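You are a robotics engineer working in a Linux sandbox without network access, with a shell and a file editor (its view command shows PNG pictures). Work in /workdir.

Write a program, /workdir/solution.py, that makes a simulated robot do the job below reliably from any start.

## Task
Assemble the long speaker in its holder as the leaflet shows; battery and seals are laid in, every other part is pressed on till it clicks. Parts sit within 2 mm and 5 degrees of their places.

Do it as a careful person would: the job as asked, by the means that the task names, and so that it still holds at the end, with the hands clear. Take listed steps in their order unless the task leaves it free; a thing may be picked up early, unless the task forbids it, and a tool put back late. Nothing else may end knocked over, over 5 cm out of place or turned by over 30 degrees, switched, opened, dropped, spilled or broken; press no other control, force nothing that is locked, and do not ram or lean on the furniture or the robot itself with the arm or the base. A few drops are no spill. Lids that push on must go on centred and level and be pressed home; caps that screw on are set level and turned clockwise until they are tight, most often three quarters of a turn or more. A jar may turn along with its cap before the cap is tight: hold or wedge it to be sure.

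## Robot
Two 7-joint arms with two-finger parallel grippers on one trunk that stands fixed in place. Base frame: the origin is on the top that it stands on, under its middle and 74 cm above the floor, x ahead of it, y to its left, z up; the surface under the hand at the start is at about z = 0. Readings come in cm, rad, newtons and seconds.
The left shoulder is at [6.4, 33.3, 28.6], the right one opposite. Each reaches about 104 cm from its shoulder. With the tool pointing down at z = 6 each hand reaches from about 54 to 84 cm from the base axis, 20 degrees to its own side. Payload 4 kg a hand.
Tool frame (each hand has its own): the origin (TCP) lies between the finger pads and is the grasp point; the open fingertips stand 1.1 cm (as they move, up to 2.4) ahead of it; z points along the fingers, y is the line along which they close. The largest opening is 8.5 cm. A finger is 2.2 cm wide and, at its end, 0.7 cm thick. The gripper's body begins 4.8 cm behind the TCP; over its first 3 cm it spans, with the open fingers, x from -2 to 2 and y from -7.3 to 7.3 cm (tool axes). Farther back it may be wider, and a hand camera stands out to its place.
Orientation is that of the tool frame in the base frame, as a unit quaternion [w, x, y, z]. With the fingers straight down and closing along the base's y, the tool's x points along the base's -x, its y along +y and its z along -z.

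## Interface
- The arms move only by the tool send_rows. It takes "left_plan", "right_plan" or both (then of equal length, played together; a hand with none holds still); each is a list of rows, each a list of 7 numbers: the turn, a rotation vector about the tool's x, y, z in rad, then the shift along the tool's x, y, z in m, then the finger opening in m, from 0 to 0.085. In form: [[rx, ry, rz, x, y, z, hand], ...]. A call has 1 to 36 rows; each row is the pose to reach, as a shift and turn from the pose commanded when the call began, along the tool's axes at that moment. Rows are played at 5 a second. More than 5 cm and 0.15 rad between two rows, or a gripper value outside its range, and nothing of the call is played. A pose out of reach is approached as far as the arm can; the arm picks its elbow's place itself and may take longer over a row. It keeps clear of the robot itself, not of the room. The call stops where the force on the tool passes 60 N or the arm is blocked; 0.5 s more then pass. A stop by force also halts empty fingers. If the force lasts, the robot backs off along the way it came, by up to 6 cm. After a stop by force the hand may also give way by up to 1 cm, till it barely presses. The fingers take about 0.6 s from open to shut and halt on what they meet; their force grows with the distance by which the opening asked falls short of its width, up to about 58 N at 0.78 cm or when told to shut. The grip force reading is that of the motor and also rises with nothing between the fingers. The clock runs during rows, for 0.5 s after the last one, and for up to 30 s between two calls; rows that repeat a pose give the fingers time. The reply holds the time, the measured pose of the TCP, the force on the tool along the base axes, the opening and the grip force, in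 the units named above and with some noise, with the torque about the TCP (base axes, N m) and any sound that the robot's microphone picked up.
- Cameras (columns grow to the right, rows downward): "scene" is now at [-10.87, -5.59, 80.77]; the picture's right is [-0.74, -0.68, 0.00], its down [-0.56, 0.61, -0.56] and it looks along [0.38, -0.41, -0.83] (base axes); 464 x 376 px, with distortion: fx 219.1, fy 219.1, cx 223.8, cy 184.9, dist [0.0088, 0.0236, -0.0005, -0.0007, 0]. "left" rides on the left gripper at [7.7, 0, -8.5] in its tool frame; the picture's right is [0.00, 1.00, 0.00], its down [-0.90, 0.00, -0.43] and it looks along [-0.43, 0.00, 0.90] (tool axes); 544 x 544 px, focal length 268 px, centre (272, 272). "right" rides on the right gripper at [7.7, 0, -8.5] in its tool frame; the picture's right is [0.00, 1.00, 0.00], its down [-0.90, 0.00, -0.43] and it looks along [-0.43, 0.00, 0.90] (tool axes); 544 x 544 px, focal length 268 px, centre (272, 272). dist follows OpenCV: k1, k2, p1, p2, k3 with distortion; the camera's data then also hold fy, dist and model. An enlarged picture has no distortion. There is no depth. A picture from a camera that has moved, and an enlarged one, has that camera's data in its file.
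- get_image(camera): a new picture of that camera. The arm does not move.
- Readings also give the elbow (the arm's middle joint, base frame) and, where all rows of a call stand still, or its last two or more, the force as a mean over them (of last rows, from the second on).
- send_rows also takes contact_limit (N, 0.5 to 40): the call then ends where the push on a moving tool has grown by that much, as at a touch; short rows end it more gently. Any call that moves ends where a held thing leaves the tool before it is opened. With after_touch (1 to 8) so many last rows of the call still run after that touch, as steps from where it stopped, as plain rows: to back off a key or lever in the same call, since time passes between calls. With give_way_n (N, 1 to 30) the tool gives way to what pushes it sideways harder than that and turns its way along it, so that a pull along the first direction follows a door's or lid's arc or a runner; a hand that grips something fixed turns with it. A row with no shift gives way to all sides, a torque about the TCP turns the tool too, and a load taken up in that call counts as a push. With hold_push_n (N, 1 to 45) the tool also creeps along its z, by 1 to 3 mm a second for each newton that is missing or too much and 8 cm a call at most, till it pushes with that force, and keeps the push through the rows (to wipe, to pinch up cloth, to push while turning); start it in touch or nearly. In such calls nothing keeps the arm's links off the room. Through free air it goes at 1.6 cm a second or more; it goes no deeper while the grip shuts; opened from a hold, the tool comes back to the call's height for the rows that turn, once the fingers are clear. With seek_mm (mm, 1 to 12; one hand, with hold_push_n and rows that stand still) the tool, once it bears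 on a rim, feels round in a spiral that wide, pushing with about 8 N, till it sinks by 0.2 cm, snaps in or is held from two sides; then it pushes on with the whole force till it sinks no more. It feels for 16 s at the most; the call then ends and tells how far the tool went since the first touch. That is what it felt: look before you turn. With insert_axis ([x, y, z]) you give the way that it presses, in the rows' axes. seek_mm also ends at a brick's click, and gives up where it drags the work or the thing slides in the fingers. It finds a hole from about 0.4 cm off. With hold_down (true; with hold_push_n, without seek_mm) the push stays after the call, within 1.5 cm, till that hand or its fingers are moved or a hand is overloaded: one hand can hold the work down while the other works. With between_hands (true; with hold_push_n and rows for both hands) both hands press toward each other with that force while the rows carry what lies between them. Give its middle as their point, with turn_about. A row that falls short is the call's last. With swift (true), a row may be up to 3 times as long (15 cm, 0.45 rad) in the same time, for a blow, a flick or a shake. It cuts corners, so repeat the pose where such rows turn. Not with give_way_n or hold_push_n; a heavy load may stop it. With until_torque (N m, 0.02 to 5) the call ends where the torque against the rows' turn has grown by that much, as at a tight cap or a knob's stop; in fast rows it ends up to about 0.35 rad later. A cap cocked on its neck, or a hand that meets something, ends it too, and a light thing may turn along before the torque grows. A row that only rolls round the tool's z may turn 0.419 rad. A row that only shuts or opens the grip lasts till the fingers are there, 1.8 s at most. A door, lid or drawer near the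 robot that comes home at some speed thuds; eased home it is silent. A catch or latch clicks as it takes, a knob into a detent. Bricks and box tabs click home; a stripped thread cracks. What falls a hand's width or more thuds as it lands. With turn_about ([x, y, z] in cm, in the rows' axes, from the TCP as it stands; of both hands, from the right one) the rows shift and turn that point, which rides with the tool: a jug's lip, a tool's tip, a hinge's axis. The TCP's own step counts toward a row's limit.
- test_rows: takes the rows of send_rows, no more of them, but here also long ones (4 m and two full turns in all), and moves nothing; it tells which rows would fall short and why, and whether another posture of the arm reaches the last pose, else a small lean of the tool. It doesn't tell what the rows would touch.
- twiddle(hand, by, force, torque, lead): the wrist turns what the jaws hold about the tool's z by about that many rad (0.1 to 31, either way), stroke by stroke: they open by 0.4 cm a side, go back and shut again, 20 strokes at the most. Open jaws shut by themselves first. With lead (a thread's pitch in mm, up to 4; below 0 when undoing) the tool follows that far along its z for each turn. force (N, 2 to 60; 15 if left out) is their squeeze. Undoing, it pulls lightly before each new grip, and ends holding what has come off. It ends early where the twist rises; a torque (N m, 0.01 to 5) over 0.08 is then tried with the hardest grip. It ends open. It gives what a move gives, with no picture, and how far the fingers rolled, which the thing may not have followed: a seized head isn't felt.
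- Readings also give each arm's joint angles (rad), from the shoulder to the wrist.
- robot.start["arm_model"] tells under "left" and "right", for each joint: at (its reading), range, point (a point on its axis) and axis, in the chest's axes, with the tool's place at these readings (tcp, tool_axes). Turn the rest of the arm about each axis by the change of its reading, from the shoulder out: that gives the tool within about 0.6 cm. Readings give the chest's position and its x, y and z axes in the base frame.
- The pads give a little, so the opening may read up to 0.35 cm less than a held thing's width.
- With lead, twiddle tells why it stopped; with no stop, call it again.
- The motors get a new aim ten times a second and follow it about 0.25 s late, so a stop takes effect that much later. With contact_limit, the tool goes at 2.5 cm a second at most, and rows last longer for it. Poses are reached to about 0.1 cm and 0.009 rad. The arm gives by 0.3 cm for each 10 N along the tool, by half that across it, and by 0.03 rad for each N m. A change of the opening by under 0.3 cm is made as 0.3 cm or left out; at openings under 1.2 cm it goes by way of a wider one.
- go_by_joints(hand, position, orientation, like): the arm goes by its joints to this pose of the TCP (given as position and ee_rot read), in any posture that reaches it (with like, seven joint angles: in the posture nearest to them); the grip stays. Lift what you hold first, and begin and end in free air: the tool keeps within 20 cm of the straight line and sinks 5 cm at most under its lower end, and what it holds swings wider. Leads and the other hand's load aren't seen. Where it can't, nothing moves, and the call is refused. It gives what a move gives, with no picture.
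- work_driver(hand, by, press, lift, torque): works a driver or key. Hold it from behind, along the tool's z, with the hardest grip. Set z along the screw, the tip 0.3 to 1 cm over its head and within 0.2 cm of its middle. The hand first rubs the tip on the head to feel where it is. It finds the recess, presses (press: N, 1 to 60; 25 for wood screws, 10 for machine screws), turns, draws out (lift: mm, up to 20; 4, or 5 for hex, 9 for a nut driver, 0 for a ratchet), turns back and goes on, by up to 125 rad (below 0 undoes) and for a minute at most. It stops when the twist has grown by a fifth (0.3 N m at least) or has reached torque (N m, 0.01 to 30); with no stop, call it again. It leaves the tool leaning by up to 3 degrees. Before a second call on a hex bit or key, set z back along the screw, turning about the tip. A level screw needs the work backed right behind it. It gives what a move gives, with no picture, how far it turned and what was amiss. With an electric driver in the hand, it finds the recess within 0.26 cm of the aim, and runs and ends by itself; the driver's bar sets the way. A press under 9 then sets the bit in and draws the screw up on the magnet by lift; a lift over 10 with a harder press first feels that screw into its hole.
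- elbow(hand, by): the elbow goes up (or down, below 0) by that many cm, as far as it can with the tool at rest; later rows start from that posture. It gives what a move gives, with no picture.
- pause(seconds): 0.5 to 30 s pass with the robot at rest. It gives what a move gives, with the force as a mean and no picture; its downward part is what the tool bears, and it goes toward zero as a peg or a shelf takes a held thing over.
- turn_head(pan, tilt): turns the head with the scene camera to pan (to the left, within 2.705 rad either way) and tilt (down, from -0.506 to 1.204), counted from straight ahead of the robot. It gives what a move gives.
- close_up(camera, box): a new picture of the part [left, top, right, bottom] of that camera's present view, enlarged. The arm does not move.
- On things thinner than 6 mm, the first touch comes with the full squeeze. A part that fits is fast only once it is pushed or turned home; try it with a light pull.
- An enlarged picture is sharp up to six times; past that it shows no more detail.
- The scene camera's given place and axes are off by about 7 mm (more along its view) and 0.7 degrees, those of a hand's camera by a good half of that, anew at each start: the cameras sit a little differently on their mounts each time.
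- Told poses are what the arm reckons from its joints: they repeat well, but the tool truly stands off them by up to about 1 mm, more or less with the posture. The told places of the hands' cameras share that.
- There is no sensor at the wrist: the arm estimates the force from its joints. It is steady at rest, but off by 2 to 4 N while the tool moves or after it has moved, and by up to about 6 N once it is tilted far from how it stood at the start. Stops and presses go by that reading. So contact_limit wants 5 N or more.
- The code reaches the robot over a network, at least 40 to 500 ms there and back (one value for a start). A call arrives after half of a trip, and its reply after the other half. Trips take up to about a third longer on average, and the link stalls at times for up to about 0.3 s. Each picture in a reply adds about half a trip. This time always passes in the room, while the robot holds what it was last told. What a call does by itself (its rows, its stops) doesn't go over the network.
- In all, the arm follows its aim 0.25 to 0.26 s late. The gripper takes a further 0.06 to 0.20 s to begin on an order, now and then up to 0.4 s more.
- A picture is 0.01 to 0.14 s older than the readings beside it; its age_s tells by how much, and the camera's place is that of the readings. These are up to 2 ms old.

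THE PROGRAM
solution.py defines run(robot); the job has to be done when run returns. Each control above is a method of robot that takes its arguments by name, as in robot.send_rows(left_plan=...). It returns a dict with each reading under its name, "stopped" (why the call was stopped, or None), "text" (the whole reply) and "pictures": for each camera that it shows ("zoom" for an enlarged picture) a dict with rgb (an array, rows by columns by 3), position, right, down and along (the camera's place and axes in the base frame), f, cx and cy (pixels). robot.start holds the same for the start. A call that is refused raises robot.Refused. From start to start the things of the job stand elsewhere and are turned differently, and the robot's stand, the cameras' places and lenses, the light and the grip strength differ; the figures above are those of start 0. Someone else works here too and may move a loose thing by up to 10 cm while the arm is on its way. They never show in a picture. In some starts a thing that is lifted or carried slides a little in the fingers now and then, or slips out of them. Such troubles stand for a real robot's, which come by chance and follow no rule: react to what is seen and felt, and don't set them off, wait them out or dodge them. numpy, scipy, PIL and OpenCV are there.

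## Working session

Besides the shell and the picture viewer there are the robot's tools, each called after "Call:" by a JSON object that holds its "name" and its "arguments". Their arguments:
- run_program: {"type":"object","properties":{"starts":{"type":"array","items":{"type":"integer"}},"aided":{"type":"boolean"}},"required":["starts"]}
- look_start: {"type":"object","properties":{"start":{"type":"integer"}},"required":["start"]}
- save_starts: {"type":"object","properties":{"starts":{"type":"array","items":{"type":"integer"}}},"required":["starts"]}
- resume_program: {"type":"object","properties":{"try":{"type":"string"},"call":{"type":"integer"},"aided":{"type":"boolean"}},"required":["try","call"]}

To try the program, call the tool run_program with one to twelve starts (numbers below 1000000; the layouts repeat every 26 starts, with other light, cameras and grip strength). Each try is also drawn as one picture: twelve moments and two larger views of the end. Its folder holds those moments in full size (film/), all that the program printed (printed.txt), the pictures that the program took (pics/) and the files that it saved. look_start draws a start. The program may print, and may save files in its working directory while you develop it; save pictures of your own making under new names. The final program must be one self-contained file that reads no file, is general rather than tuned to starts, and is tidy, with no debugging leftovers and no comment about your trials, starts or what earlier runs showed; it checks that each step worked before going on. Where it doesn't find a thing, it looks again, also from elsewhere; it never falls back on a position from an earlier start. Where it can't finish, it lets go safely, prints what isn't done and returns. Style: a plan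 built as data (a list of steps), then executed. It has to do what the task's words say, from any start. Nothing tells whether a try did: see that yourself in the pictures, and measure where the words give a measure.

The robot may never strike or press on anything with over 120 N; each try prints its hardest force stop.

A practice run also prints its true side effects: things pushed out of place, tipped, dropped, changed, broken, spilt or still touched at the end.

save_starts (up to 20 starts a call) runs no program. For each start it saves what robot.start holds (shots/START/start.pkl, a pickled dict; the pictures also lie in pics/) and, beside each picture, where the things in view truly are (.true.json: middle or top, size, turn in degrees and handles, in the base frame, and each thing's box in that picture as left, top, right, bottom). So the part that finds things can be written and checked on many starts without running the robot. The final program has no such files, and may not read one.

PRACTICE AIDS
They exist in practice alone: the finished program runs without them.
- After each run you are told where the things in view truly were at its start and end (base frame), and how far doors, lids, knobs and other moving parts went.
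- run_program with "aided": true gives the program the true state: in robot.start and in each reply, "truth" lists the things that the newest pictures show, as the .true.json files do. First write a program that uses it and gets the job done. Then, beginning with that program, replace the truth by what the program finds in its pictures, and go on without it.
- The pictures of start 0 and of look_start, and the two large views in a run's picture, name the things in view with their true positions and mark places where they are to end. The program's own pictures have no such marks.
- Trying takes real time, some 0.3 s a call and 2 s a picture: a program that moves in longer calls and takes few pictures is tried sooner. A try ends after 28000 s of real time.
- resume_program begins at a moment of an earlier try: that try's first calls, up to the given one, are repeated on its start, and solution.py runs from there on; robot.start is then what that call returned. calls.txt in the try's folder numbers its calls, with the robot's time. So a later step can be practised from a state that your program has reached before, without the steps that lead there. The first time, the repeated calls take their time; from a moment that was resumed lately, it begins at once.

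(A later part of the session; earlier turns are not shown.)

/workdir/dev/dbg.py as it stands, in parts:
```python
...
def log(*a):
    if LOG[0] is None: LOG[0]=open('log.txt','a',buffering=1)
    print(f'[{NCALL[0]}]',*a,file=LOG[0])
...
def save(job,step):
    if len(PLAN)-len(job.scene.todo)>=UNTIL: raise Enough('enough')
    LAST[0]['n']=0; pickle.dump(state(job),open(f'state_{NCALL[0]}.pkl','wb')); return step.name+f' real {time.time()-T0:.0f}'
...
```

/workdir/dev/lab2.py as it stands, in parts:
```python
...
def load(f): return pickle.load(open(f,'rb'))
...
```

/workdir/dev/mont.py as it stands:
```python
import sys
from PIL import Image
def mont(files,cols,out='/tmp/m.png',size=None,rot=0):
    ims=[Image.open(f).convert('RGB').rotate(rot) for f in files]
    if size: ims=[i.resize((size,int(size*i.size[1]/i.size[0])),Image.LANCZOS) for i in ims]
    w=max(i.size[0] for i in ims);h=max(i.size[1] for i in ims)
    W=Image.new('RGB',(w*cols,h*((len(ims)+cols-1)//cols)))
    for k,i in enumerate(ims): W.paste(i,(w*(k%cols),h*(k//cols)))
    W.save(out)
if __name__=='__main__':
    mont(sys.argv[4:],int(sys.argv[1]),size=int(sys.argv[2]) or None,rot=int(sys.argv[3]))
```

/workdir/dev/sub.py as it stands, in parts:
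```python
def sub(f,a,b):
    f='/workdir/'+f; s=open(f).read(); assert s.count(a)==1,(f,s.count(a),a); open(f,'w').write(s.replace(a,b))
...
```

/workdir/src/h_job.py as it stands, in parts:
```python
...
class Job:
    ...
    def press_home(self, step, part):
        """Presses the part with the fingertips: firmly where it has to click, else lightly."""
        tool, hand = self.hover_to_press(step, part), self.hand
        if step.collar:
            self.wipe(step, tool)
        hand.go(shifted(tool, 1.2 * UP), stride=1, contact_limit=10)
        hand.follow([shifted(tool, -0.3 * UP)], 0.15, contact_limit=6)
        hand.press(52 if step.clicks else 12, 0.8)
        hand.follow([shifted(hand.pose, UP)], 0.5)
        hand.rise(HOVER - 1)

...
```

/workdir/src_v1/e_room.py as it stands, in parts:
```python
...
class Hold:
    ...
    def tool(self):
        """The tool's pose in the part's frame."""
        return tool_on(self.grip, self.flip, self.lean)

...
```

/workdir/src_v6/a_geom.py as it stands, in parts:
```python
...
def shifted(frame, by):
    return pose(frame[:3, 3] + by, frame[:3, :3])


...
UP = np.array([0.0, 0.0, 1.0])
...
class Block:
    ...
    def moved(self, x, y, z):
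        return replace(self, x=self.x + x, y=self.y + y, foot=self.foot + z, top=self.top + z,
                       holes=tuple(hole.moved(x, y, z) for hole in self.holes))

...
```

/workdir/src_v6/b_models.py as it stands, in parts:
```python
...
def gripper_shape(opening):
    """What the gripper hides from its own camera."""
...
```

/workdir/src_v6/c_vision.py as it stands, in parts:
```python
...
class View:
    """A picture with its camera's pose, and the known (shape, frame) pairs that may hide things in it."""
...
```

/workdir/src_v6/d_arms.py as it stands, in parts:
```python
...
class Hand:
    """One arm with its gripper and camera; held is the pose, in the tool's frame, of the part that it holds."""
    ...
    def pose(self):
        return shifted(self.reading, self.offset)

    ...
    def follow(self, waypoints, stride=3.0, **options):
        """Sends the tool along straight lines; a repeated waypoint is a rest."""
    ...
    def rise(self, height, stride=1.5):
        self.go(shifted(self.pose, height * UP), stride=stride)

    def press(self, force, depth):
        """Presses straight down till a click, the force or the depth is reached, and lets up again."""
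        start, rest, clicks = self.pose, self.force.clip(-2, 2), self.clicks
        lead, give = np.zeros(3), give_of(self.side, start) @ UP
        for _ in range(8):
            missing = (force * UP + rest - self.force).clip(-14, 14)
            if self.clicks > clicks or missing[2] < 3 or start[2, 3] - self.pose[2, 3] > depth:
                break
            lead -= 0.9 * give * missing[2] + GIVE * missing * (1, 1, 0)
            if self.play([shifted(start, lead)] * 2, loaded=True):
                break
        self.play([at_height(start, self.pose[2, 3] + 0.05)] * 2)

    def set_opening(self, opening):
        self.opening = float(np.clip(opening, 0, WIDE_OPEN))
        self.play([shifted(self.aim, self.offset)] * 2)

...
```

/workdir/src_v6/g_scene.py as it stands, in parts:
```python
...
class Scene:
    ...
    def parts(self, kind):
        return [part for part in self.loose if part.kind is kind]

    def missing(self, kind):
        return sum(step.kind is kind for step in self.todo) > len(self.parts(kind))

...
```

```bash
cd /workdir; python dev/stat3.py button 051 052 055 060 064
```

```text
051 60 | l-10 tilt 0.016 sh 0.03 T0.06 PH T0.15 SNAP -0.02 20N
051 61 | r0 tilt 0.019 sh 0.02 T0.14 PH T0.04 SNAP -0.11 9N
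051 63 | r0 tilt 0.012 sh 0.04 T0.12 PH T0.08 SNAP -0.09 10N
051 64 | r0 tilt 0.008 sh 0.02 T0.11 PH T0.09 SNAP -0.05 11N
051 67 | r0 tilt 0.002 sh 0.02 T0.14 SNAP -0.06 9N
051 75 | r5 tilt 0.025 sh 0.04 T0.13 PH T0.14 SNAP -0.05 11N
052 52 | r0 tilt 0.010 sh 0.01 T0.15 PH T0.06 SNAP -0.11 10N
052 53 
052 54 | r0 tilt 0.015 sh 0.05 T0.11 PH T0.17 SNAP 0.01 11N
052 55 | r0 tilt 0.011 sh 0.03 T0.54 h0.27 T0.13 PH T0.14 SNAP -0.03 10N
052 56 
052 57 | r-10 tilt 0.089 sh 0.19 T0.76 h0.73 h0.73 h0.73 h0.70 h0.69 h0.69 h0.67 h0.62 h0.66 h0.66 h0.62 h0.64 h0.66 h0.63 h0.63 h0.64 h0.63 h0.57 T0.19 PH T0.12 SNAP -0.14 24N
052 59 | r0 tilt 0.036 sh 0.01 T0.17 PH T0.10 SNAP -0.06 11N
052 62 | r0 tilt 0.016 sh 0.04 T0.51 h0.57 h0.60 h0.24 T0.14 PH T0.07 SNAP -0.10 10N
052 65 | r0 tilt 0.022 sh 0.05 T0.58 h0.24 T0.15 SNAP 0.02 8N
052 66 | r0 tilt 0.009 sh 0.01 T0.11 PH T0.06 SNAP -0.10 11N
052 68 | r0 tilt 0.040 sh 0.05 T0.15 PH T0.19 SNAP 0.04 10N
052 69 | r0 tilt 0.007 sh 0.03 T0.12 PH T0.13 SNAP -0.03 24N
055 101 | r5 tilt 0.013 sh 0.03 T0.51 PH T0.16 SNAP -0.05 10N
055 50 | r0 tilt 0.008 sh 0.03 T0.09 PH T0.10 SNAP -0.08 11N
055 51 | r-10 tilt 0.010 sh 0.03 T0.13 PH T0.11 SNAP -0.06 10N
055 70 | r0 tilt 0.011 sh 0.01 T0.57 h0.30 T0.17 PH T0.07 SNAP -0.09 11N
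055 71 ! it has slid in  | l-5 tilt 0.018 sh 0.01 T0.44 h0.48 h0.16 T0.11 PH T0.15 SNAP -0.06 17N
055 72 | r-5 tilt 0.022 sh 0.04 T0.49 h0.60 h0.13 T0.13 PH T0.07 SNAP -0.10 9N
055 73 | l0 tilt 0.039 sh 0.03 T0.47 h0.54 h0.45 h0.31 T0.11 PH T0.12 SNAP -0.05 9N
055 74 | r10 tilt 0.022 sh 0.04 T0.15 PH T0.11 SNAP -0.11 35N
060 100 | r10 tilt 0.024 sh 0.01 T0.16 PH T0.18 SNAP -0.04 11N
060 127 | r5 tilt 0.023 sh 0.02 T0.62 h0.30 T0.16 PH T0.16 SNAP -0.04 10N
060 76 ! it is not betwe | r10 tilt 0.006 sh 0.07 T0.11 PH T0.11 SNAP -0.05 13N
060 77 | r-10 tilt 0.013 sh 0.03 T0.11 PH T0.14 SNAP -0.03 10N
060 78 | r0 tilt 0.013 sh 0.01 T0.16 PH T0.09 SNAP -0.07 24N
060 83 | r-10 tilt 0.028 sh 0.07 T0.14 SNAP 0.03 11N
060 94 | r0 tilt 0.029 sh 0.04 T0.15 PH T0.16 SNAP 0.00 12N
060 99 | l0 tilt 0.032 sh 0.05 T0.14 PH T0.17 SNAP -0.03 23N
064 102 | r0 tilt 0.014 sh 0.05 T0.10 PH T0.09 SNAP -0.12 22N
064 103 | r-10 tilt 0.019 sh 0.08 T0.43 h0.15 T0.07 PH T0.06 SNAP -0.12 13N
064 90 | r0 tilt 0.009 sh 0.05 T0.51 h0.55 h0.16 T0.14 PH T0.15 SNAP -0.01 8N
064 91 | r0 tilt 0.021 sh 0.04 T0.11 PH T0.08 SNAP -0.08 12N
064 92 | r0 tilt 0.006 sh 0.02 T0.10 PH T0.08 SNAP -0.07 11N
064 93 | r0 tilt 0.002 sh 0.02 T0.05 PH T0.13 SNAP -0.04 11N
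064 95 | r0 tilt 0.004 sh 0.02 T0.61 h0.62 h0.36 T0.17 PH T0.13 SNAP -0.01 11N
064 96 | r0 tilt 0.003 sh 0.02 T0.47 h0.17 T0.12 PH T0.05 SNAP -0.09 11N
064 97 | l-5 tilt 0.010 sh 0.04 n0.06 PH T0.10 SNAP -0.06 12N
064 98 | r-5 tilt 0.004 sh 0.04 T0.08 PH T0.09 SNAP -0.05 10N
```

```bash
cd /workdir; grep -E "^\[(669|647)\] SWING" runs/064_start91/log.txt; ls runs/064_start91/film runs/064_start91/pics | head -30 | tr '\n' ' '; ls runs/064_start91/pics | wc -l; sed -n '655,680p' runs/064_start91/calls.txt | cut -c1-220; grep -h ARMNEAR runs/064_*/log.txt | wc -l; grep ARMNEAR runs/064_*/log.txt | sort -k3 -n | head -20
```

```text
[647] SWING r 0.43 1.08 4.0 cpu 0.0 [-0.846, 0.012, -0.003, 2.337, 0.007, 0.798, -0.853] [-1.275, 0.241, 0.0, 2.345, 0.155, 0.581, -1.929] w4.5
[669] SWING r 0.19 0.79 3.2 cpu 0.0 [-0.918, 0.339, 0.007, 2.145, 0.194, 0.646, -1.59] [-0.8, 0.33, 0.0, 2.091, 0.001, 0.721, -0.796] w0.0
runs/064_start91/film: 00_0s.png 01_50s.png 02_117s.png 03_188s.png 04_322s.png 05_497s.png 06_764s.png 07_962s.png 08_1194s.png 09_1477s.png 10_1930s.png 11_2363s.png  runs/064_start91/pics: 000_left.json 000_left.png 000_right.json 000_right.png 000_scene.json 000_scene.png 006_zoom.json 006_zoom.png 007_zoom.json 007_zoom.png 008_zoom.json 008_zoom.png 016_zoom.json 016_zoom.png 017_zoom.json 372
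655 1517.5 s send_rows
656 1517.7 s close_up
657 1518.2 s close_up
658 1521.2 s send_rows
659 1522.1 s send_rows
660 1525.7 s send_rows
661 1527.6 s send_rows
662 1529.3 s send_rows
663 1530.4 s send_rows
664 1531.5 s send_rows
665 1532.7 s send_rows
666 1534.0 s send_rows
667 1536.5 s send_rows
668 1539.1 s send_rows
669 1542.3 s go_by_joints
670 1543.4 s send_rows
671 1545.6 s send_rows
672 1548.3 s send_rows
673 1549.4 s send_rows
674 1550.5 s send_rows
675 1551.7 s send_rows
676 1552.7 s send_rows
677 1553.8 s send_rows
678 1555.0 s send_rows
679 1556.2 s send_rows
680 1557.5 s send_rows
0
```

```bash
cd /workdir; cat > dev/stat4.py <<'E'
import re,sys,glob
import numpy as np
R=[]
for f in sorted(sum((glob.glob(f'runs/{r}_*/log.txt') for r in sys.argv[1:]),[])):
    for l in open(f):
        m=re.search(r'\[(\d+)\] SWING (\S) (\S+) (\S+) (\S+) cpu (\S+) (\[.*?\]) (\[.*?\]) (\S+)',l)
        if m: R.append((f.split('/')[1],int(m.group(1)),m.group(2),float(m.group(3)),float(m.group(4)),float(m.group(5)),float(m.group(6)),eval(m.group(7)),eval(m.group(8)),m.group(9)))
d=np.array([max(r[3],r[4]) for r in R]); t=np.array([r[5] for r in R])
A=np.c_[d,np.ones(len(d))]; c=np.linalg.lstsq(A,t,rcond=None)[0]; e=t-A@c
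print(len(R),c,np.percentile(e,[1,10,50,90,99,100]))
for i in np.argsort(-e)[:15]: print('%.1f'%e[i],*R[i][:7],np.round(R[i][7],1),np.round(R[i][8],1),R[i][9])
E
python dev/stat4.py 064
```

```text
826 [2.78107348 1.65839565] [-1.26535542 -0.92408069 -0.57231519 -0.13237877 28.82354995 39.64988116]
39.6 064_start93 29 r 0.79 0.86 43.7 3.1 [ 0.3  0.  -0.1  1.4 -0.   1.7  0.2] [-0.5  0.1  0.   1.4 -0.   1.6  1.1] w8.5
39.4 064_start98 30 r 0.66 0.85 43.4 2.8 [0.2 0.  0.1 1.4 0.  1.7 0.2] [-0.5  0.1  0.   1.4  0.   1.6  1.1] w8.5
35.8 064_start90 31 r 0.56 0.84 39.8 3.0 [ 0.1  0.1  0.2  1.4 -0.   1.7  0.3] [-0.5  0.1  0.   1.4  0.   1.6  1.1] w8.5
35.8 064_start103 30 r 0.57 0.85 39.8 3.3 [ 0.1  0.1  0.2  1.4 -0.   1.7  0.2] [-0.5  0.1  0.   1.4  0.   1.6  1.1] w8.5
33.4 064_start95 32 r 0.67 0.85 37.4 2.9 [ 0.2  0.1  0.1  1.4 -0.   1.7  0.2] [-0.5  0.1  0.   1.4  0.   1.6  1.1] w8.5
32.9 064_start96 31 r 0.87 2.67 42.0 0.7 [ 0.1  0.1  0.2  1.4 -0.   1.7  0.3] [-0.2  0.2  0.   2.1  0.   0.8  2.9] w8.5
32.7 064_start92 28 r 0.56 0.84 36.7 3.3 [ 0.1  0.1  0.2  1.4 -0.   1.7  0.3] [-0.5  0.1  0.   1.4 -0.   1.6  1.1] w8.5
30.0 064_start97 28 r 0.9 2.83 39.5 0.7 [ 0.2  0.   0.   1.4 -0.   1.7  0.2] [ 0.6  0.   0.   2.3  0.   0.8 -2.6] w8.5
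29.8 064_start91 32 r 0.58 0.84 33.8 2.9 [ 0.1  0.1  0.1  1.4 -0.   1.7  0.2] [-0.5  0.1  0.   1.4 -0.   1.6  1.1] w8.5
25.9 064_start102 30 r 0.75 0.85 29.9 2.8 [ 0.1  0.1  0.1  1.4 -0.   1.7  0.2] [-0.6  0.1  0.   1.4  0.   1.6  1.1] w8.5
11.6 064_start95 43 r 0.44 0.5 14.6 0.3 [-1.2  0.1 -0.1  1.5  0.   1.5  1.9] [-0.7  0.2  0.   1.8  0.   1.2  2.4] w8.5
10.8 064_start102 42 r 0.76 0.53 14.6 0.4 [-1.4  0.1 -0.1  1.5  0.   1.5  1.9] [-0.7  0.1  0.   2.2  0.   0.8  2.5] w8.5
10.7 064_start103 41 r 0.39 0.52 13.8 0.5 [-1.1  0.1 -0.1  1.5  0.   1.5  1.9] [-0.7  0.2  0.   1.8  0.   1.2  2.4] w8.5
10.5 064_start92 37 r 0.44 0.5 13.5 0.4 [-1.2  0.1 -0.1  1.5  0.   1.5  1.9] [-0.7  0.2  0.   1.8  0.   1.2  2.4] w8.5
10.3 064_start98 38 r 0.78 0.84 14.3 0.5 [-1.1  0.1 -0.1  1.5 -0.   1.5  1.9] [-0.4  0.2  0.   2.1  0.   0.8  2.8] w8.5
```

```bash
cd /workdir; cat dev/build.sh; cat > dev/x91.py <<'E'

def run(robot):
    h=Hand(robot,'right'); h.mount_error=np.eye(4); h.opening=1.6; n=[0]
    def shot(tag):
        r=robot.close_up(camera='right',box=[172.,200.,372.,400.]); n[0]+=1
        Image.fromarray(r['pictures']['zoom']['rgb']).save(f'x{n[0]:02d}_{tag}.jpg')
        print(tag,h.reading[:3,3].round(2),h.force.round(0),h.width,[(t['name'][:8],t.get('centre'),t.get('tilt')) for t in r.get('truth') or [] if any(k in t['name'] for k in('knob','button','shell'))])
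    shot('touch')
    h.press(13,.19); shot('pressed')
    h.set_opening(2.5); shot('opened')
    h.follow([shifted(h.pose,4*UP)],.5); shot('risen')
    h.set_opening(8.5); shot('wide')
E
dev/build.sh dev/dbg.py dev/x91.py
```

```text
#!/bin/bash
# build.sh [extra dev files]: concatenates src + extras into solution.py, and imports it
cd /workdir; cat src/*.py "$@" > solution.py; python -c "import runpy; runpy.run_path('solution.py')['run']" && wc -l solution.py
2542 solution.py
```

Call:
{"name": "resume_program", "arguments": {"try": "runs/064_start91", "call": 662, "aided": true}}

```text
start 91: the program ran to its end; ended at 1540 s after 11 calls; force stops 0; side effects: none; picture: runs/065_start91/film.png
truly, at the start (base frame, cm): battery pack middle [27.9, -30.3, 0.8], turned -101.0 degrees; orange seal middle [24.8, -95.3, 0.2], turned -151.0 degrees; orange seal middle [44.0, -90.2, 0.2], turned 64.0 degrees; white battery clip middle [19.0, -36.1, 0.7], turned 136.0 degrees; circuit board middle [15.0, -46.7, 2.2], turned 40.0 degrees; red wireless module middle [34.6, -25.7, 0.5], turned 32.0 degrees; black baffle middle [45.5, -38.1, 0.9], turned -91.0 degrees; bar driver middle [40.1, -59.8, 1.3], turned -79.0 degrees; bar driver middle [31.0, -70.9, 1.3], turned 166.0 degrees; silver bass disc middle [43.6, -73.5, 0.8], turned 123.0 degrees; ribbed volume knob middle [16.1, -57.0, 0.8], turned -72.0 degrees; long grille middle [13.4, -67.2, 0.8], turned -139.0 degrees; small red speaker middle [44.5, 0.0, 3.4], turned -86.0 degrees; leaflet middle [62.9, 7.0, 13.3], turned -90.0 degrees; header card middle [36.5, -18.8, 7.4], turned -180.0 degrees; short divider middle [43.6, -9.2, 2.1], turned -180.0 degrees
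truly, at the end (base frame, cm): battery pack middle [28.9, -45.0, 2.0], turned 90.0 degrees; orange seal middle [29.0, -43.3, 5.5], turned -77.0 degrees; orange seal middle [29.0, -52.7, 5.5], turned 78.0 degrees; red wireless module middle [29.0, -52.1, 2.5], turned 90.0 degrees; black baffle middle [29.0, -50.0, 5.1], turned -90.0 degrees; bar driver middle [29.0, -52.8, 5.2], turned -94.0 degrees; bar driver middle [29.0, -43.4, 5.2], turned 98.0 degrees; silver bass disc middle [29.0, -48.1, 5.6], turned 153.0 degrees; ribbed volume knob middle [30.0, -57.5, 6.3], turned -72.0 degrees; orange power button middle [27.4, -57.5, 6.0], turned -21.0 degrees; long grille middle [12.8, -66.0, 0.8], turned -60.0 degrees; long grey shell middle [29.0, -50.0, 2.8], turned -90.0 degrees; leaflet middle [63.2, -49.5, 13.3], turned -90.0 degrees; header card middle [36.5, -18.8, 7.4], turned -180.0 degrees; long divider middle [36.5, -15.6, 2.1], turned -180.0 degrees
touch [ 29.76 -57.69   8.54] [0. 1. 2.] 1.97 [('ribbed v', [30.0, -57.6, 6.3], 2), ('orange p', [27.4, -57.5, 6.0], 0), ('long gre', [29.0, -50.0, 2.8], 0)]
pressed [ 29.72 -57.68   8.55] [ 2. -1.  1.] 1.97 [('ribbed v', [30.0, -57.5, 6.3], 2), ('orange p', [27.4, -57.5, 6.0], 0), ('long gre', [29.0, -50.0, 2.8], 0)]
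opened [ 29.7  -57.59   8.47] [ 1.  0. -1.] 2.48 [('ribbed v', [30.0, -57.5, 6.3], 0), ('orange p', [27.4, -57.5, 6.0], 0), ('long gre', [29.0, -50.0, 2.8], 0)]
risen [ 29.7  -57.53  12.47] [2. 0. 2.] 2.48 [('ribbed v', [30.0, -57.5, 6.3], 0), ('orange p', [27.4, -57.5, 6.0], 0), ('long gre', [29.0, -50.0, 2.8], 0)]
wide [ 29.71 -57.53  12.45] [2. 0. 1.] 8.53 [('ribbed v', [30.0, -57.5, 6.3], 0), ('orange p', [27.4, -57.5, 6.0], 0), ('long gre', [29.0, -50.0, 2.8], 0)]
```

```bash
cd /workdir; cat > dev/x91.py <<'E'

def run(robot):
    h=Hand(robot,'right'); h.mount_error=np.eye(4); h.opening=0; n=[0]
    def shot(tag):
        r=robot.close_up(camera='right',box=[172.,200.,372.,400.]); n[0]+=1
        Image.fromarray(r['pictures']['zoom']['rgb']).save(f'x{n[0]:02d}_{tag}.jpg')
        print(tag,h.reading[:3,3].round(2),h.force.round(0),h.width,[(t['name'][:8],t.get('centre'),t.get('tilt')) for t in r.get('truth') or [] if any(k in t['name'] for k in('knob','button','shell'))])
    shot('down')
    h.follow([shifted(h.pose,4*UP)],.5); shot('risen')
    h.set_opening(8.5); shot('wide')
E
dev/build.sh dev/dbg.py dev/x91.py
```

```text
2540 solution.py
```

Call:
{"name": "resume_program", "arguments": {"try": "runs/064_start91", "call": 672, "aided": true}}

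```text
start 91: the program ran to its end; ended at 1554 s after 5 calls; force stops 0; side effects: none; picture: runs/066_start91/film.png
truly, at the start (base frame, cm): battery pack middle [27.9, -30.3, 0.8], turned -101.0 degrees; orange seal middle [24.8, -95.3, 0.2], turned -151.0 degrees; orange seal middle [44.0, -90.2, 0.2], turned 64.0 degrees; white battery clip middle [19.0, -36.1, 0.7], turned 136.0 degrees; circuit board middle [15.0, -46.7, 2.2], turned 40.0 degrees; red wireless module middle [34.6, -25.7, 0.5], turned 32.0 degrees; black baffle middle [45.5, -38.1, 0.9], turned -91.0 degrees; bar driver middle [40.1, -59.8, 1.3], turned -79.0 degrees; bar driver middle [31.0, -70.9, 1.3], turned 166.0 degrees; silver bass disc middle [43.6, -73.5, 0.8], turned 123.0 degrees; ribbed volume knob middle [16.1, -57.0, 0.8], turned -72.0 degrees; long grille middle [13.4, -67.2, 0.8], turned -139.0 degrees; small red speaker middle [44.5, 0.0, 3.4], turned -86.0 degrees; leaflet middle [62.9, 7.0, 13.3], turned -90.0 degrees; header card middle [36.5, -18.8, 7.4], turned -180.0 degrees; short divider middle [43.6, -9.2, 2.1], turned -180.0 degrees
truly, at the end (base frame, cm): orange seal middle [29.0, -43.3, 5.5], turned -77.0 degrees; orange seal middle [29.0, -52.7, 5.5], turned 78.0 degrees; circuit board middle [29.0, -54.8, 4.0], turned -91.0 degrees; black baffle middle [29.0, -50.0, 5.1], turned -90.0 degrees; bar driver middle [29.0, -52.8, 5.2], turned -94.0 degrees; bar driver middle [29.0, -43.4, 5.2], turned 98.0 degrees; silver bass disc middle [29.0, -48.1, 5.6], turned 153.0 degrees; ribbed volume knob middle [29.0, -56.0, 6.3], turned -157.0 degrees; orange power button middle [27.4, -57.5, 6.0], turned -21.0 degrees; long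 grille middle [12.8, -66.0, 0.8], turned -60.0 degrees; long grey shell middle [29.0, -50.0, 2.8], turned -90.0 degrees; leaflet middle [63.2, -49.5, 13.3], turned -90.0 degrees; header card middle [36.5, -18.8, 7.4], turned -180.0 degrees; torn driver middle [18.0, 78.0, 1.3], turned -90.0 degrees; long divider middle [36.5, -15.6, 2.1], turned -180.0 degrees
down [ 30.02 -57.6    8.98] [ 2. -0.  0.] 0.0 [('ribbed v', [29.0, -56.0, 6.3], 90), ('orange p', [27.4, -57.5, 6.0], 0), ('long gre', [29.0, -50.0, 2.8], 0)]
risen [ 29.96 -57.55  13.05] [0. 2. 0.] 0.0 [('ribbed v', [29.0, -56.0, 6.3], 90), ('orange p', [27.4, -57.5, 6.0], 0), ('long gre', [29.0, -50.0, 2.8], 0)]
wide [ 29.96 -57.55  13.02] [0. 2. 0.] 8.48 [('ribbed v', [29.0, -56.0, 6.3], 90), ('orange p', [27.4, -57.5, 6.0], 0), ('long gre', [29.0, -50.0, 2.8], 0)]
```

```bash
cd /workdir; cat > dev/stat5.py <<'E'
import re,sys,glob,collections
import numpy as np
R=collections.defaultdict(list); P=collections.defaultdict(list)
for f in sorted(sum((glob.glob(f'runs/{r}_*/log.txt') for r in sys.argv[1:]),[])):
    rows=[]; cur=None
    for l in open(f):
        m=re.search(r'PERFORM (.*) real',l)
        if m: cur=m.group(1)
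        m=re.search(r'\[(\d+)\] +[lr] (\S+) (\S+) \[(.*?)\] F \[(.*?)\]',l)
        if m: rows.append((cur,m.group(2),m.group(3),np.array(m.group(4).split(),float),np.array(m.group(5).split(),float),l,int(m.group(1))))
    for i,r in enumerate(rows):
        if r[2]=='press' and rows[i-1][2]!='press':
            j=i
            while rows[j][2]=='press': j+=1
            seq=rows[i:j-1]; start=rows[i-1][3]
            tag=f.split('/')[1][:3]+'/'+f.split('/')[1][9:]+':%d'%r[6]
            if rows[i-1][2]=='press_home': R[r[0]].append((start[2]-(rows[i-2][3][2]-1.2),'T' if 'TOUCH' in rows[i-1][5] else 'n',tag,any('snap' in s[5] for s in rows[i-1:j])))
            if seq: P[r[0]].append((max(np.hypot(*(s[3]-start)[:2]) for s in seq),max(np.hypot(*s[4][:2]) for s in seq),max(start[2]-s[3][2] for s in seq),tag,any('snap' in s[5] for s in seq)))
for k,v in R.items():
    v.sort(); print(k,len(v),'low:',' '.join('%.2f%s%s(%s)'%(a,b,'*' if d else '',c) for a,b,c,d in v[:4]),'| med %.2f'%v[len(v)//2][0],'| high:',' '.join('%.2f%s'%(a,'*' if d else '') for a,b,c,d in v[-5:]))
print()
for k,v in P.items():
    print(k,len(v),*[n+' '+' '.join('%.2f%s(%s)'%(x[c],'*' if x[4] else '',x[3]) for x in sorted(v,key=lambda x:-x[c])[:3]) for c,n in enumerate(('\n   skid','\n   side','\n   drop'))])
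E
python dev/stat5.py 055 060 064
```

```text
battery 26 low: -0.06T(055/72:84) -0.05T(064/103:74) -0.02n(060/127:78) -0.02n(064/93:75) | med 0.02 | high: 0.07 0.08 0.10 0.11 0.11
battery clip 32 low: -0.25n(055/101:142) -0.17n(055/101:131) 0.02n(055/74:148) 0.08T*(060/76:143) | med 0.17 | high: 0.23* 0.23* 0.27 0.28* 0.28*
board 26 low: 0.14T*(064/90:141) 0.14T*(064/95:201) 0.16T*(060/78:141) 0.16T*(064/91:201) | med 0.20 | high: 0.23* 0.24* 0.26* 0.26* 0.26*
module 20 low: 0.07T*(060/78:176) 0.07T*(064/90:193) 0.08T*(064/93:202) 0.09T*(055/72:251) | med 0.16 | high: 0.17* 0.18* 0.19* 0.19* 0.24*
baffle 26 low: 0.11T*(055/73:240) 0.13T*(055/70:228) 0.13T*(064/103:251) 0.14T*(055/50:563) | med 0.19 | high: 0.25* 0.26* 0.27* 0.29* 0.31*
first seal 30 low: 0.02T(060/77:363) 0.03T(055/70:266) 0.05T(055/50:604) 0.05T(064/93:277) | med 0.15 | high: 0.22 0.24 0.24 0.29 0.30
second seal 28 low: -0.01T(055/101:489) 0.02T(060/99:298) 0.02T(064/91:368) 0.02T(064/92:398) | med 0.13 | high: 0.18 0.19 0.21 0.27 0.28
first driver 26 low: 0.13T*(055/50:722) 0.13T*(055/74:525) 0.14T*(060/76:380) 0.16T*(064/92:436) | med 0.23 | high: 0.26* 0.26* 0.30* 0.30* 0.34*
second driver 26 low: 0.07T*(060/100:446) 0.12T*(064/96:406) 0.14T*(064/91:571) 0.15T*(055/51:658) | med 0.18 | high: 0.23* 0.23* 0.24* 0.27* 0.30*
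bass disc 26 low: 0.03T*(064/96:441) 0.07T*(060/100:484) 0.10T*(064/102:566) 0.10T*(064/91:607) | med 0.15 | high: 0.16* 0.18* 0.21* 0.21* 0.23*
button 25 low: 0.05T*(064/96:483) 0.06T*(064/103:521) 0.07T*(055/70:545) 0.07T*(055/72:547) | med 0.11 | high: 0.16* 0.16* 0.16* 0.17* 0.18*
knob 24 low: -0.33n(064/91:673) 0.05T*(055/74:700) 0.06n*(055/71:690) 0.06T*(055/70:581) | med 0.12 | high: 0.14* 0.17* 0.19* 0.94 0.96
grille 25 low: 0.11T*(064/92:619) 0.16T*(064/96:656) 0.17T*(064/93:571) 0.17T*(055/50:901) | med 0.23 | high: 0.27* 0.29* 0.29* 0.30* 0.32*

battery 26 
   skid 0.13(055/73:68) 0.09(055/70:68) 0.03(055/101:70) 
   side 6.00(055/70:68) 5.10(055/74:69) 3.61(055/101:70) 
   drop 0.02(060/76:70) 0.02(060/78:69) 0.02(064/102:72)
battery clip 32 
   skid 0.80(055/101:120) 0.71(055/74:126) 0.40(055/74:137) 
   side 18.03(055/101:142) 17.26(055/101:131) 15.52(055/74:137) 
   drop 0.53(055/101:120) 0.35(055/74:148) 0.24*(064/92:104)
board 52 
   skid 0.11*(064/97:136) 0.08*(055/70:155) 0.08*(055/50:179) 
   side 9.06*(055/71:139) 8.54*(055/73:139) 5.10(055/71:129) 
   drop 0.17*(064/102:180) 0.17*(055/101:252) 0.17*(055/70:155)
module 46 
   skid 0.09(064/96:166) 0.08(055/73:200) 0.07*(064/97:167) 
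   side 4.47*(055/71:164) 3.61*(055/72:251) 3.16*(055/101:311) 
   drop 0.21*(055/101:311) 0.21*(064/102:314) 0.20*(060/127:220)
baffle 52 
   skid 0.25*(060/78:215) 0.17*(060/99:222) 0.16*(060/94:234) 
   side 12.37*(055/101:350) 7.28*(055/71:230) 6.32(055/101:342) 
   drop 0.29(060/100:241) 0.24*(060/76:261) 0.18*(064/91:288)
first seal 30 
   skid 0.14(055/74:442) 0.07(055/101:416) 0.07(064/103:289) 
   side 4.12(055/74:442) 3.16(055/101:416) 3.00(060/100:314) 
   drop 0.23(055/74:442) 0.21(055/71:267) 0.14(064/95:335)
second seal 28 
   skid 0.07(060/76:342) 0.05(064/98:353) 0.04(055/73:325) 
   side 4.00(055/71:357) 3.16(060/99:298) 3.00(055/73:325) 
   drop 0.21(055/50:683) 0.16(055/74:486) 0.16(060/100:358)
first driver 52 
   skid 0.13*(055/101:534) 0.12*(060/83:370) 0.11(055/70:405) 
   side 14.56*(055/101:534) 5.00*(055/51:418) 4.47*(064/96:369) 
   drop 0.30*(055/101:534) 0.20*(064/90:366) 0.19*(060/99:339)
second driver 52 
   skid 0.16*(064/97:397) 0.13*(060/83:591) 0.12*(055/51:658) 
   side 16.49*(055/74:568) 9.06*(055/71:444) 6.32(055/74:557) 
   drop 0.19*(055/101:579) 0.19*(064/95:461) 0.18*(055/51:658)
bass disc 52 
   skid 0.13*(055/74:619) 0.10(060/94:431) 0.07*(055/70:503) 
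   side 12.37*(055/74:619) 10.20*(055/71:515) 6.71*(055/50:790) 
   drop 0.17*(060/76:448) 0.16*(064/102:566) 0.16*(060/78:401)
button 51 
   skid 0.21*(055/71:621) 0.14*(064/97:497) 0.08(064/103:511) 
   side 6.71*(055/71:621) 5.66*(055/50:827) 5.39(055/71:613) 
   drop 0.39(055/101:645) 0.22*(060/100:518) 0.22*(055/74:662)
knob 50 
   skid 1.09(064/91:673) 0.26(064/91:696) 0.20(064/91:685) 
   side 17.69(064/91:673) 5.39*(055/101:692) 5.00*(055/51:796) 
   drop 0.90(064/91:673) 0.30(064/95:564) 0.24(064/93:527)
grille 50 
   skid 0.14*(064/93:571) 0.14*(060/100:607) 0.13*(064/90:560) 
   side 12.08*(055/101:738) 11.00*(055/74:755) 6.32*(055/71:724) 
   drop 0.58*(060/100:607) 0.39*(060/77:731) 0.22*(064/102:673)
```

```bash
cd /workdir; python dev/stat5.py 051 052 054 058 059 2>&1 | head -14 | cut -c1-220; cat dev/lab2.py | head -40; cat dev/sub.py; cat dev/r.py
```

```text
battery 38 low: -0.06T(054/1008:130) -0.06T(058/1038:77) -0.05T(051/64:67) -0.05T(058/1021:112) | med 0.02 | high: 0.07 0.08 0.08 0.08 0.10
battery clip 30 low: 0.08T*(052/52:89) 0.09T*(054/1013:253) 0.10T*(052/65:161) 0.10T*(058/1037:276) | med 0.14 | high: 0.18* 0.20* 0.21* 0.23* 0.26*
board 36 low: 0.11T*(054/1003:69) 0.14T*(051/67:247) 0.14T*(059/1022:145) 0.15T*(052/66:167) | med 0.20 | high: 0.24* 0.25* 0.25* 0.26* 0.30*
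baffle 25 low: 0.09T*(054/1003:108) 0.11T*(052/68:203) 0.12T*(054/1009:95) 0.12T*(058/1017:99) | med 0.18 | high: 0.24* 0.24* 0.25* 0.29* 0.31*
first seal 25 low: 0.01T(051/63:276) 0.02T(051/67:360) 0.02T(052/65:308) 0.02T(052/66:265) | med 0.15 | high: 0.18 0.19 0.21 0.21 0.24
second seal 25 low: 0.02T(051/67:396) 0.03T(054/1003:204) 0.04T(051/61:317) 0.04T(051/63:313) | med 0.13 | high: 0.18 0.19 0.21 0.23 0.24
first driver 23 low: 0.13T*(051/75:441) 0.13T*(052/65:378) 0.15T*(054/1003:280) 0.16T*(052/66:334) | med 0.18 | high: 0.25* 0.25* 0.28* 0.29* 0.32*
second driver 22 low: 0.10T*(054/1010:388) 0.11T*(052/66:368) 0.12T*(052/52:330) 0.13T*(058/1017:368) | med 0.17 | high: 0.19* 0.21* 0.21* 0.25* 0.26*
bass disc 22 low: 0.06T*(052/52:362) 0.08T*(051/64:394) 0.08T*(054/1009:350) 0.09T*(051/75:510) | med 0.13 | high: 0.18* 0.18* 0.18* 0.19* 0.25*
button 19 low: 0.04T*(051/61:446) 0.06T*(052/66:433) 0.06T*(052/52:393) 0.07T*(052/62:462) | med 0.12 | high: 0.15* 0.17* 0.18* 0.19* 0.21*
knob 17 low: 0.04T*(051/63:495) 0.04T*(052/62:496) 0.05T*(058/1020:613) 0.07T*(054/1010:533) | med 0.10 | high: 0.13* 0.14* 0.15* 0.15* 0.19*
grille 17 low: 0.12T*(051/67:606) 0.14T*(051/64:480) 0.15T*(051/63:553) 0.16T*(052/52:455) | med 0.20 | high: 0.23* 0.25* 0.27* 0.32* 0.34*
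module 19 low: -0.07T(052/56:208) -0.03T(052/56:198) -0.02T(052/56:187) 0.05T*(051/67:296) | med 0.11 | high: 0.15* 0.16* 0.18* 0.19* 0.19*

import sys,pickle,glob,json,os,time
sys.path.insert(0,'/workdir/dev')
for _f in sorted(glob.glob('/workdir/src/*.py')): exec(compile(open(_f).read(),_f,'exec'))
from PIL import Image
from mont import mont
np.set_printoptions(precision=3,suppress=True,linewidth=200)
def kname(k): return k.name.replace(' ','_')
BYNAME={**{k.name:k for k in KINDS},**{kname(k):k for k in KINDS}}
def load(f): return pickle.load(open(f,'rb'))
def overlay(v,objs,name,gamma=.7,scale=1):
    im=(255*(v.rgb/255.)**gamma).astype(np.uint8); im=cv2.resize(im,None,fx=scale,fy=scale,interpolation=cv2.INTER_CUBIC)
    for sh,T in objs:
        for u in (v.edges(sh,T)[1]+.5)*scale-.5: cv2.circle(im,(int(u[0]*16),int(u[1]*16)),12,(255,0,255),-1,cv2.LINE_AA,4)
    Image.fromarray(im).save(name); return name
def kept(f):
    d=load(f); rgb=d['rgb'] if 'rgb' in d else cv2.imdecode(d['png'],1)
    v=View(dict(rgb=rgb,f=d['f'],cx=d['c'][0],cy=d['c'][1]),d['camera'],[(gripper_shape(round(d.get('width',8.5),1)),d['tool'])] if d.get('tool') is not None else []); v.d=d; return v
def scene_of(d):
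    s=Scene(); s.loose=[Part(BYNAME[k],f) for k,f in d["loose"] if k in BYNAME]; s.done+=tuple(PLAN[:d['done']] if isinstance(d['done'],int) else [x for x in PLAN if x.name in d['done']]); s.shell=d['shell']; s.bench=d['bench']
    if s.bench is not None: s.furniture+=[(SURROUNDINGS,s.bench)]+[(LEAFLET,f) for f in d['leaf']]
    return s
def ray(v,u): return v.camera[:3,:3]@np.r_[(np.array(u)-v.centre)/v.focal,1]
def ground(v,u,z=0): r=ray(v,u); return v.eye+r*(z-v.eye[2])/r[2]
def tri(*vu):
    A=0;b=0
    for v,u in vu: r=unit(ray(v,u)); M=np.eye(3)-np.outer(r,r); A=A+M; b=b+M@v.eye
    return np.linalg.solve(A,b)
def sub(f,a,b):
    f='/workdir/'+f; s=open(f).read(); assert s.count(a)==1,(f,s.count(a),a); open(f,'w').write(s.replace(a,b))
def between(f,a,b,new):
    """replace from a (incl.) up to b (excl.)"""
    f='/workdir/'+f; s=open(f).read(); assert s.count(a)==1,(f,s.count(a),a); i=s.index(a); j=s.index(b,i+1) if b else len(s); open(f,'w').write(s[:i]+new+s[j:])
RESUME='/workdir/runs/037_start32/030_sight_shell_shell.pkl'; FALLEN=66; UNTIL=2
```

```bash
cd /workdir; python - <<'E'
import sys; sys.path.insert(0,'dev')
from sub import *
sub('src/h_job.py','''        """Presses the part with the fingertips: firmly where it has to click, else lightly."""''','''        """Presses the part with the fingertips: firmly where it has to click and is felt in its seat, else lightly."""''')
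sub('src/h_job.py','''        hand.press(52 if step.clicks else 12, 0.8)
''','''        felt = -0.1 < hand.pose[2, 3] - tool[2, 3] < 0.5
        hand.press(52 if step.clicks and felt else 12, 0.8)
''')
sub('src/d_arms.py','''        """Presses straight down till a click, the force or the depth is reached, and lets up again."""''','''        """Presses straight down till a click, the force or the depth is reached or the hand skids, and lets up again."""''')
sub('src/d_arms.py','''            missing = (force * UP + rest - self.force).clip(-14, 14)
            if self.clicks > clicks or missing[2] < 3 or start[2, 3] - self.pose[2, 3] > depth:
                break
''','''            missing, moved = (force * UP + rest - self.force).clip(-14, 14), self.pose[:3, 3] - start[:3, 3]
            if self.clicks > clicks or missing[2] < 3 or moved[2] < -depth or np.linalg.norm(moved[:2]) > 0.35:
                break
''')
E
cat > dev/x91.py <<'E'

RESUME='/workdir/runs/064_start91/state_643.pkl'
def kept(f):
    d=pickle.load(open(f,'rb')); rgb=cv2.imdecode(d['png'],1)
    return View(dict(rgb=rgb,f=d['f'],cx=d['c'][0],cy=d['c'][1]),d['camera'],[(gripper_shape(round(d.get('width',8.5),1)),d['tool'])]),d['tool']
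_nh=Job.note_holder; _put=Job.put_in
def note_holder(j):
    Job.note_holder=_nh; v,tool=kept('/workdir/runs/064_start91/147_changes_ref.pkl'); j.before=('right',tool),v
def put_in(j,step):
    Job.put_in=_put; h=j.hand; h.opening=0; h.rise(4); j.shell=j.scene.shell; p=j.scene.parts(step.kind)[0]; p.frame=j.shell@pose(step.seat); return p
Job.note_holder=note_holder; Job.put_in=put_in
E
dev/build.sh dev/dbg.py dev/x91.py
```

```text
2542 solution.py
```

Call:
{"name": "resume_program", "arguments": {"try": "runs/064_start91", "call": 672, "aided": true}}

```text
start 91: the program ran to its end; ended at 1629 s after 57 calls; force stops 0; side effects: none; picture: runs/067_start91/film.png
truly, at the start (base frame, cm): battery pack middle [27.9, -30.3, 0.8], turned -101.0 degrees; orange seal middle [24.8, -95.3, 0.2], turned -151.0 degrees; orange seal middle [44.0, -90.2, 0.2], turned 64.0 degrees; white battery clip middle [19.0, -36.1, 0.7], turned 136.0 degrees; circuit board middle [15.0, -46.7, 2.2], turned 40.0 degrees; red wireless module middle [34.6, -25.7, 0.5], turned 32.0 degrees; black baffle middle [45.5, -38.1, 0.9], turned -91.0 degrees; bar driver middle [40.1, -59.8, 1.3], turned -79.0 degrees; bar driver middle [31.0, -70.9, 1.3], turned 166.0 degrees; silver bass disc middle [43.6, -73.5, 0.8], turned 123.0 degrees; ribbed volume knob middle [16.1, -57.0, 0.8], turned -72.0 degrees; long grille middle [13.4, -67.2, 0.8], turned -139.0 degrees; small red speaker middle [44.5, 0.0, 3.4], turned -86.0 degrees; leaflet middle [62.9, 7.0, 13.3], turned -90.0 degrees; header card middle [36.5, -18.8, 7.4], turned -180.0 degrees; short divider middle [43.6, -9.2, 2.1], turned -180.0 degrees
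truly, at the end (base frame, cm): orange seal middle [29.0, -43.3, 5.5], turned -77.0 degrees; black baffle middle [29.0, -50.0, 5.1], turned -90.0 degrees; bar driver middle [29.0, -52.8, 5.2], turned -94.0 degrees; bar driver middle [29.0, -43.4, 5.2], turned 98.0 degrees; silver bass disc middle [29.0, -48.1, 5.6], turned 153.0 degrees; ribbed volume knob middle [29.0, -56.0, 6.3], turned -157.0 degrees; orange power button middle [27.4, -57.5, 6.0], turned -21.0 degrees; long grille middle [12.8, -66.0, 0.8], turned -60.0 degrees; long grey shell middle [29.0, -50.0, 2.8], turned -90.0 degrees; torn driver middle [18.0, 78.0, 1.3], turned -90.0 degrees
BUG t_in
    Job.put_in=_put; h=j.hand; h.opening=0; h.rise(4); j.shell=j.scene.shell; p=j.scene.parts(step.kind)[0]; p.frame=j.shell@pose(step.seat); return p
                                                                                ~~~~~~~~~~~~~~~~~~~~~~~~^^^
IndexError: list index out of range

battery: list index out of range
battery: it is not to be found
battery: it is not to be found
battery: it is not to be found
battery: it is not to be found
battery: it is not to be found
lost
real 97 calls 700
```

```bash
cd /workdir; cat >> dev/dbg.py <<'E'
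_perform=Job.perform
Job.perform=lambda j,s: None if s in j.scene.done else _perform(j,s)
E
dev/build.sh dev/dbg.py dev/x91.py
```

```text
2544 solution.py
```

Call:
{"name": "resume_program", "arguments": {"try": "runs/064_start91", "call": 672, "aided": true}}

```text
start 91: the program ran to its end; ended at 1808 s after 123 calls; force stops 0; side effects: none; picture: runs/068_start91/film.png
truly, at the start (base frame, cm): battery pack middle [27.9, -30.3, 0.8], turned -101.0 degrees; orange seal middle [24.8, -95.3, 0.2], turned -151.0 degrees; orange seal middle [44.0, -90.2, 0.2], turned 64.0 degrees; white battery clip middle [19.0, -36.1, 0.7], turned 136.0 degrees; circuit board middle [15.0, -46.7, 2.2], turned 40.0 degrees; red wireless module middle [34.6, -25.7, 0.5], turned 32.0 degrees; black baffle middle [45.5, -38.1, 0.9], turned -91.0 degrees; bar driver middle [40.1, -59.8, 1.3], turned -79.0 degrees; bar driver middle [31.0, -70.9, 1.3], turned 166.0 degrees; silver bass disc middle [43.6, -73.5, 0.8], turned 123.0 degrees; ribbed volume knob middle [16.1, -57.0, 0.8], turned -72.0 degrees; long grille middle [13.4, -67.2, 0.8], turned -139.0 degrees; small red speaker middle [44.5, 0.0, 3.4], turned -86.0 degrees; leaflet middle [62.9, 7.0, 13.3], turned -90.0 degrees; header card middle [36.5, -18.8, 7.4], turned -180.0 degrees; short divider middle [43.6, -9.2, 2.1], turned -180.0 degrees
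truly, at the end (base frame, cm): black baffle middle [29.0, -50.0, 5.1], turned -90.0 degrees; bar driver middle [29.0, -52.8, 5.2], turned -94.0 degrees; bar driver middle [29.0, -43.4, 5.2], turned 98.0 degrees; silver bass disc middle [29.0, -48.1, 5.6], turned 153.0 degrees; ribbed volume knob middle [30.1, -57.6, 6.2], turned -128.0 degrees; orange power button middle [27.5, -57.5, 6.0], turned -21.0 degrees; long grille middle [29.0, -48.1, 6.1], turned -90.0 degrees; long grey shell middle [29.0, -50.0, 2.8], turned -90.0 degrees; torn driver middle [18.0, 78.0, 1.3], turned -90.0 degrees
knob: it does not click
The speaker is assembled.
real 276 calls 766
```

```bash
cd /workdir; cp dev/x91.py dev/x91b.py; cat > dev/x91.py <<'E'

def run(robot):
    h=Hand(robot,'right'); h.mount_error=np.eye(4); h.opening=h.width; n=[0]
    def shot(tag):
        r=robot.close_up(camera='right',box=[172.,200.,372.,400.]); n[0]+=1
        Image.fromarray(r['pictures']['zoom']['rgb']).save(f'x{n[0]:02d}_{tag}.jpg')
        print(tag,h.reading[:3,3].round(2),h.force.round(0),h.width,[(t['name'][:8],t.get('centre'),t.get('tilt')) for t in r.get('truth') or [] if any(k in t['name'] for k in('knob','button','shell'))])
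    shot('now')
E
dev/build.sh dev/dbg.py dev/x91.py
```

```text
2541 solution.py
```

Call:
{"name": "resume_program", "arguments": {"try": "runs/064_start91", "call": 667, "aided": true}}

```text
start 91: the program ran to its end; ended at 1537 s after 1 calls; force stops 0; side effects: none; picture: runs/069_start91/film.png
truly, at the start (base frame, cm): battery pack middle [27.9, -30.3, 0.8], turned -101.0 degrees; orange seal middle [24.8, -95.3, 0.2], turned -151.0 degrees; orange seal middle [44.0, -90.2, 0.2], turned 64.0 degrees; white battery clip middle [19.0, -36.1, 0.7], turned 136.0 degrees; circuit board middle [15.0, -46.7, 2.2], turned 40.0 degrees; red wireless module middle [34.6, -25.7, 0.5], turned 32.0 degrees; black baffle middle [45.5, -38.1, 0.9], turned -91.0 degrees; bar driver middle [40.1, -59.8, 1.3], turned -79.0 degrees; bar driver middle [31.0, -70.9, 1.3], turned 166.0 degrees; silver bass disc middle [43.6, -73.5, 0.8], turned 123.0 degrees; ribbed volume knob middle [16.1, -57.0, 0.8], turned -72.0 degrees; long grille middle [13.4, -67.2, 0.8], turned -139.0 degrees; small red speaker middle [44.5, 0.0, 3.4], turned -86.0 degrees; leaflet middle [62.9, 7.0, 13.3], turned -90.0 degrees; header card middle [36.5, -18.8, 7.4], turned -180.0 degrees; short divider middle [43.6, -9.2, 2.1], turned -180.0 degrees
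truly, at the end (base frame, cm): orange seal middle [29.0, -43.3, 5.5], turned -77.0 degrees; orange seal middle [29.0, -52.7, 5.5], turned 78.0 degrees; circuit board middle [29.0, -54.8, 4.0], turned -91.0 degrees; black baffle middle [29.0, -50.0, 5.1], turned -90.0 degrees; bar driver middle [29.0, -52.8, 5.2], turned -94.0 degrees; bar driver middle [29.0, -43.4, 5.2], turned 98.0 degrees; silver bass disc middle [29.0, -48.1, 5.6], turned 153.0 degrees; ribbed volume knob middle [29.0, -56.0, 6.3], turned -157.0 degrees; orange power button middle [27.4, -57.5, 6.0], turned -21.0 degrees; long grille middle [12.8, -66.0, 0.8], turned -60.0 degrees; long grey shell middle [29.0, -50.0, 2.8], turned -90.0 degrees; leaflet middle [63.2, -49.5, 13.3], turned -90.0 degrees; header card middle [36.5, -18.8, 7.4], turned -180.0 degrees; torn driver middle [18.0, 78.0, 1.3], turned -90.0 degrees; long divider middle [36.5, -15.6, 2.1], turned -180.0 degrees
now [ 29.76 -57.52  12.63] [ 1. -1. -1.] 2.48 [('ribbed v', [29.0, -56.0, 6.3], 90), ('orange p', [27.4, -57.5, 6.0], 0), ('long gre', [29.0, -50.0, 2.8], 0)]
```

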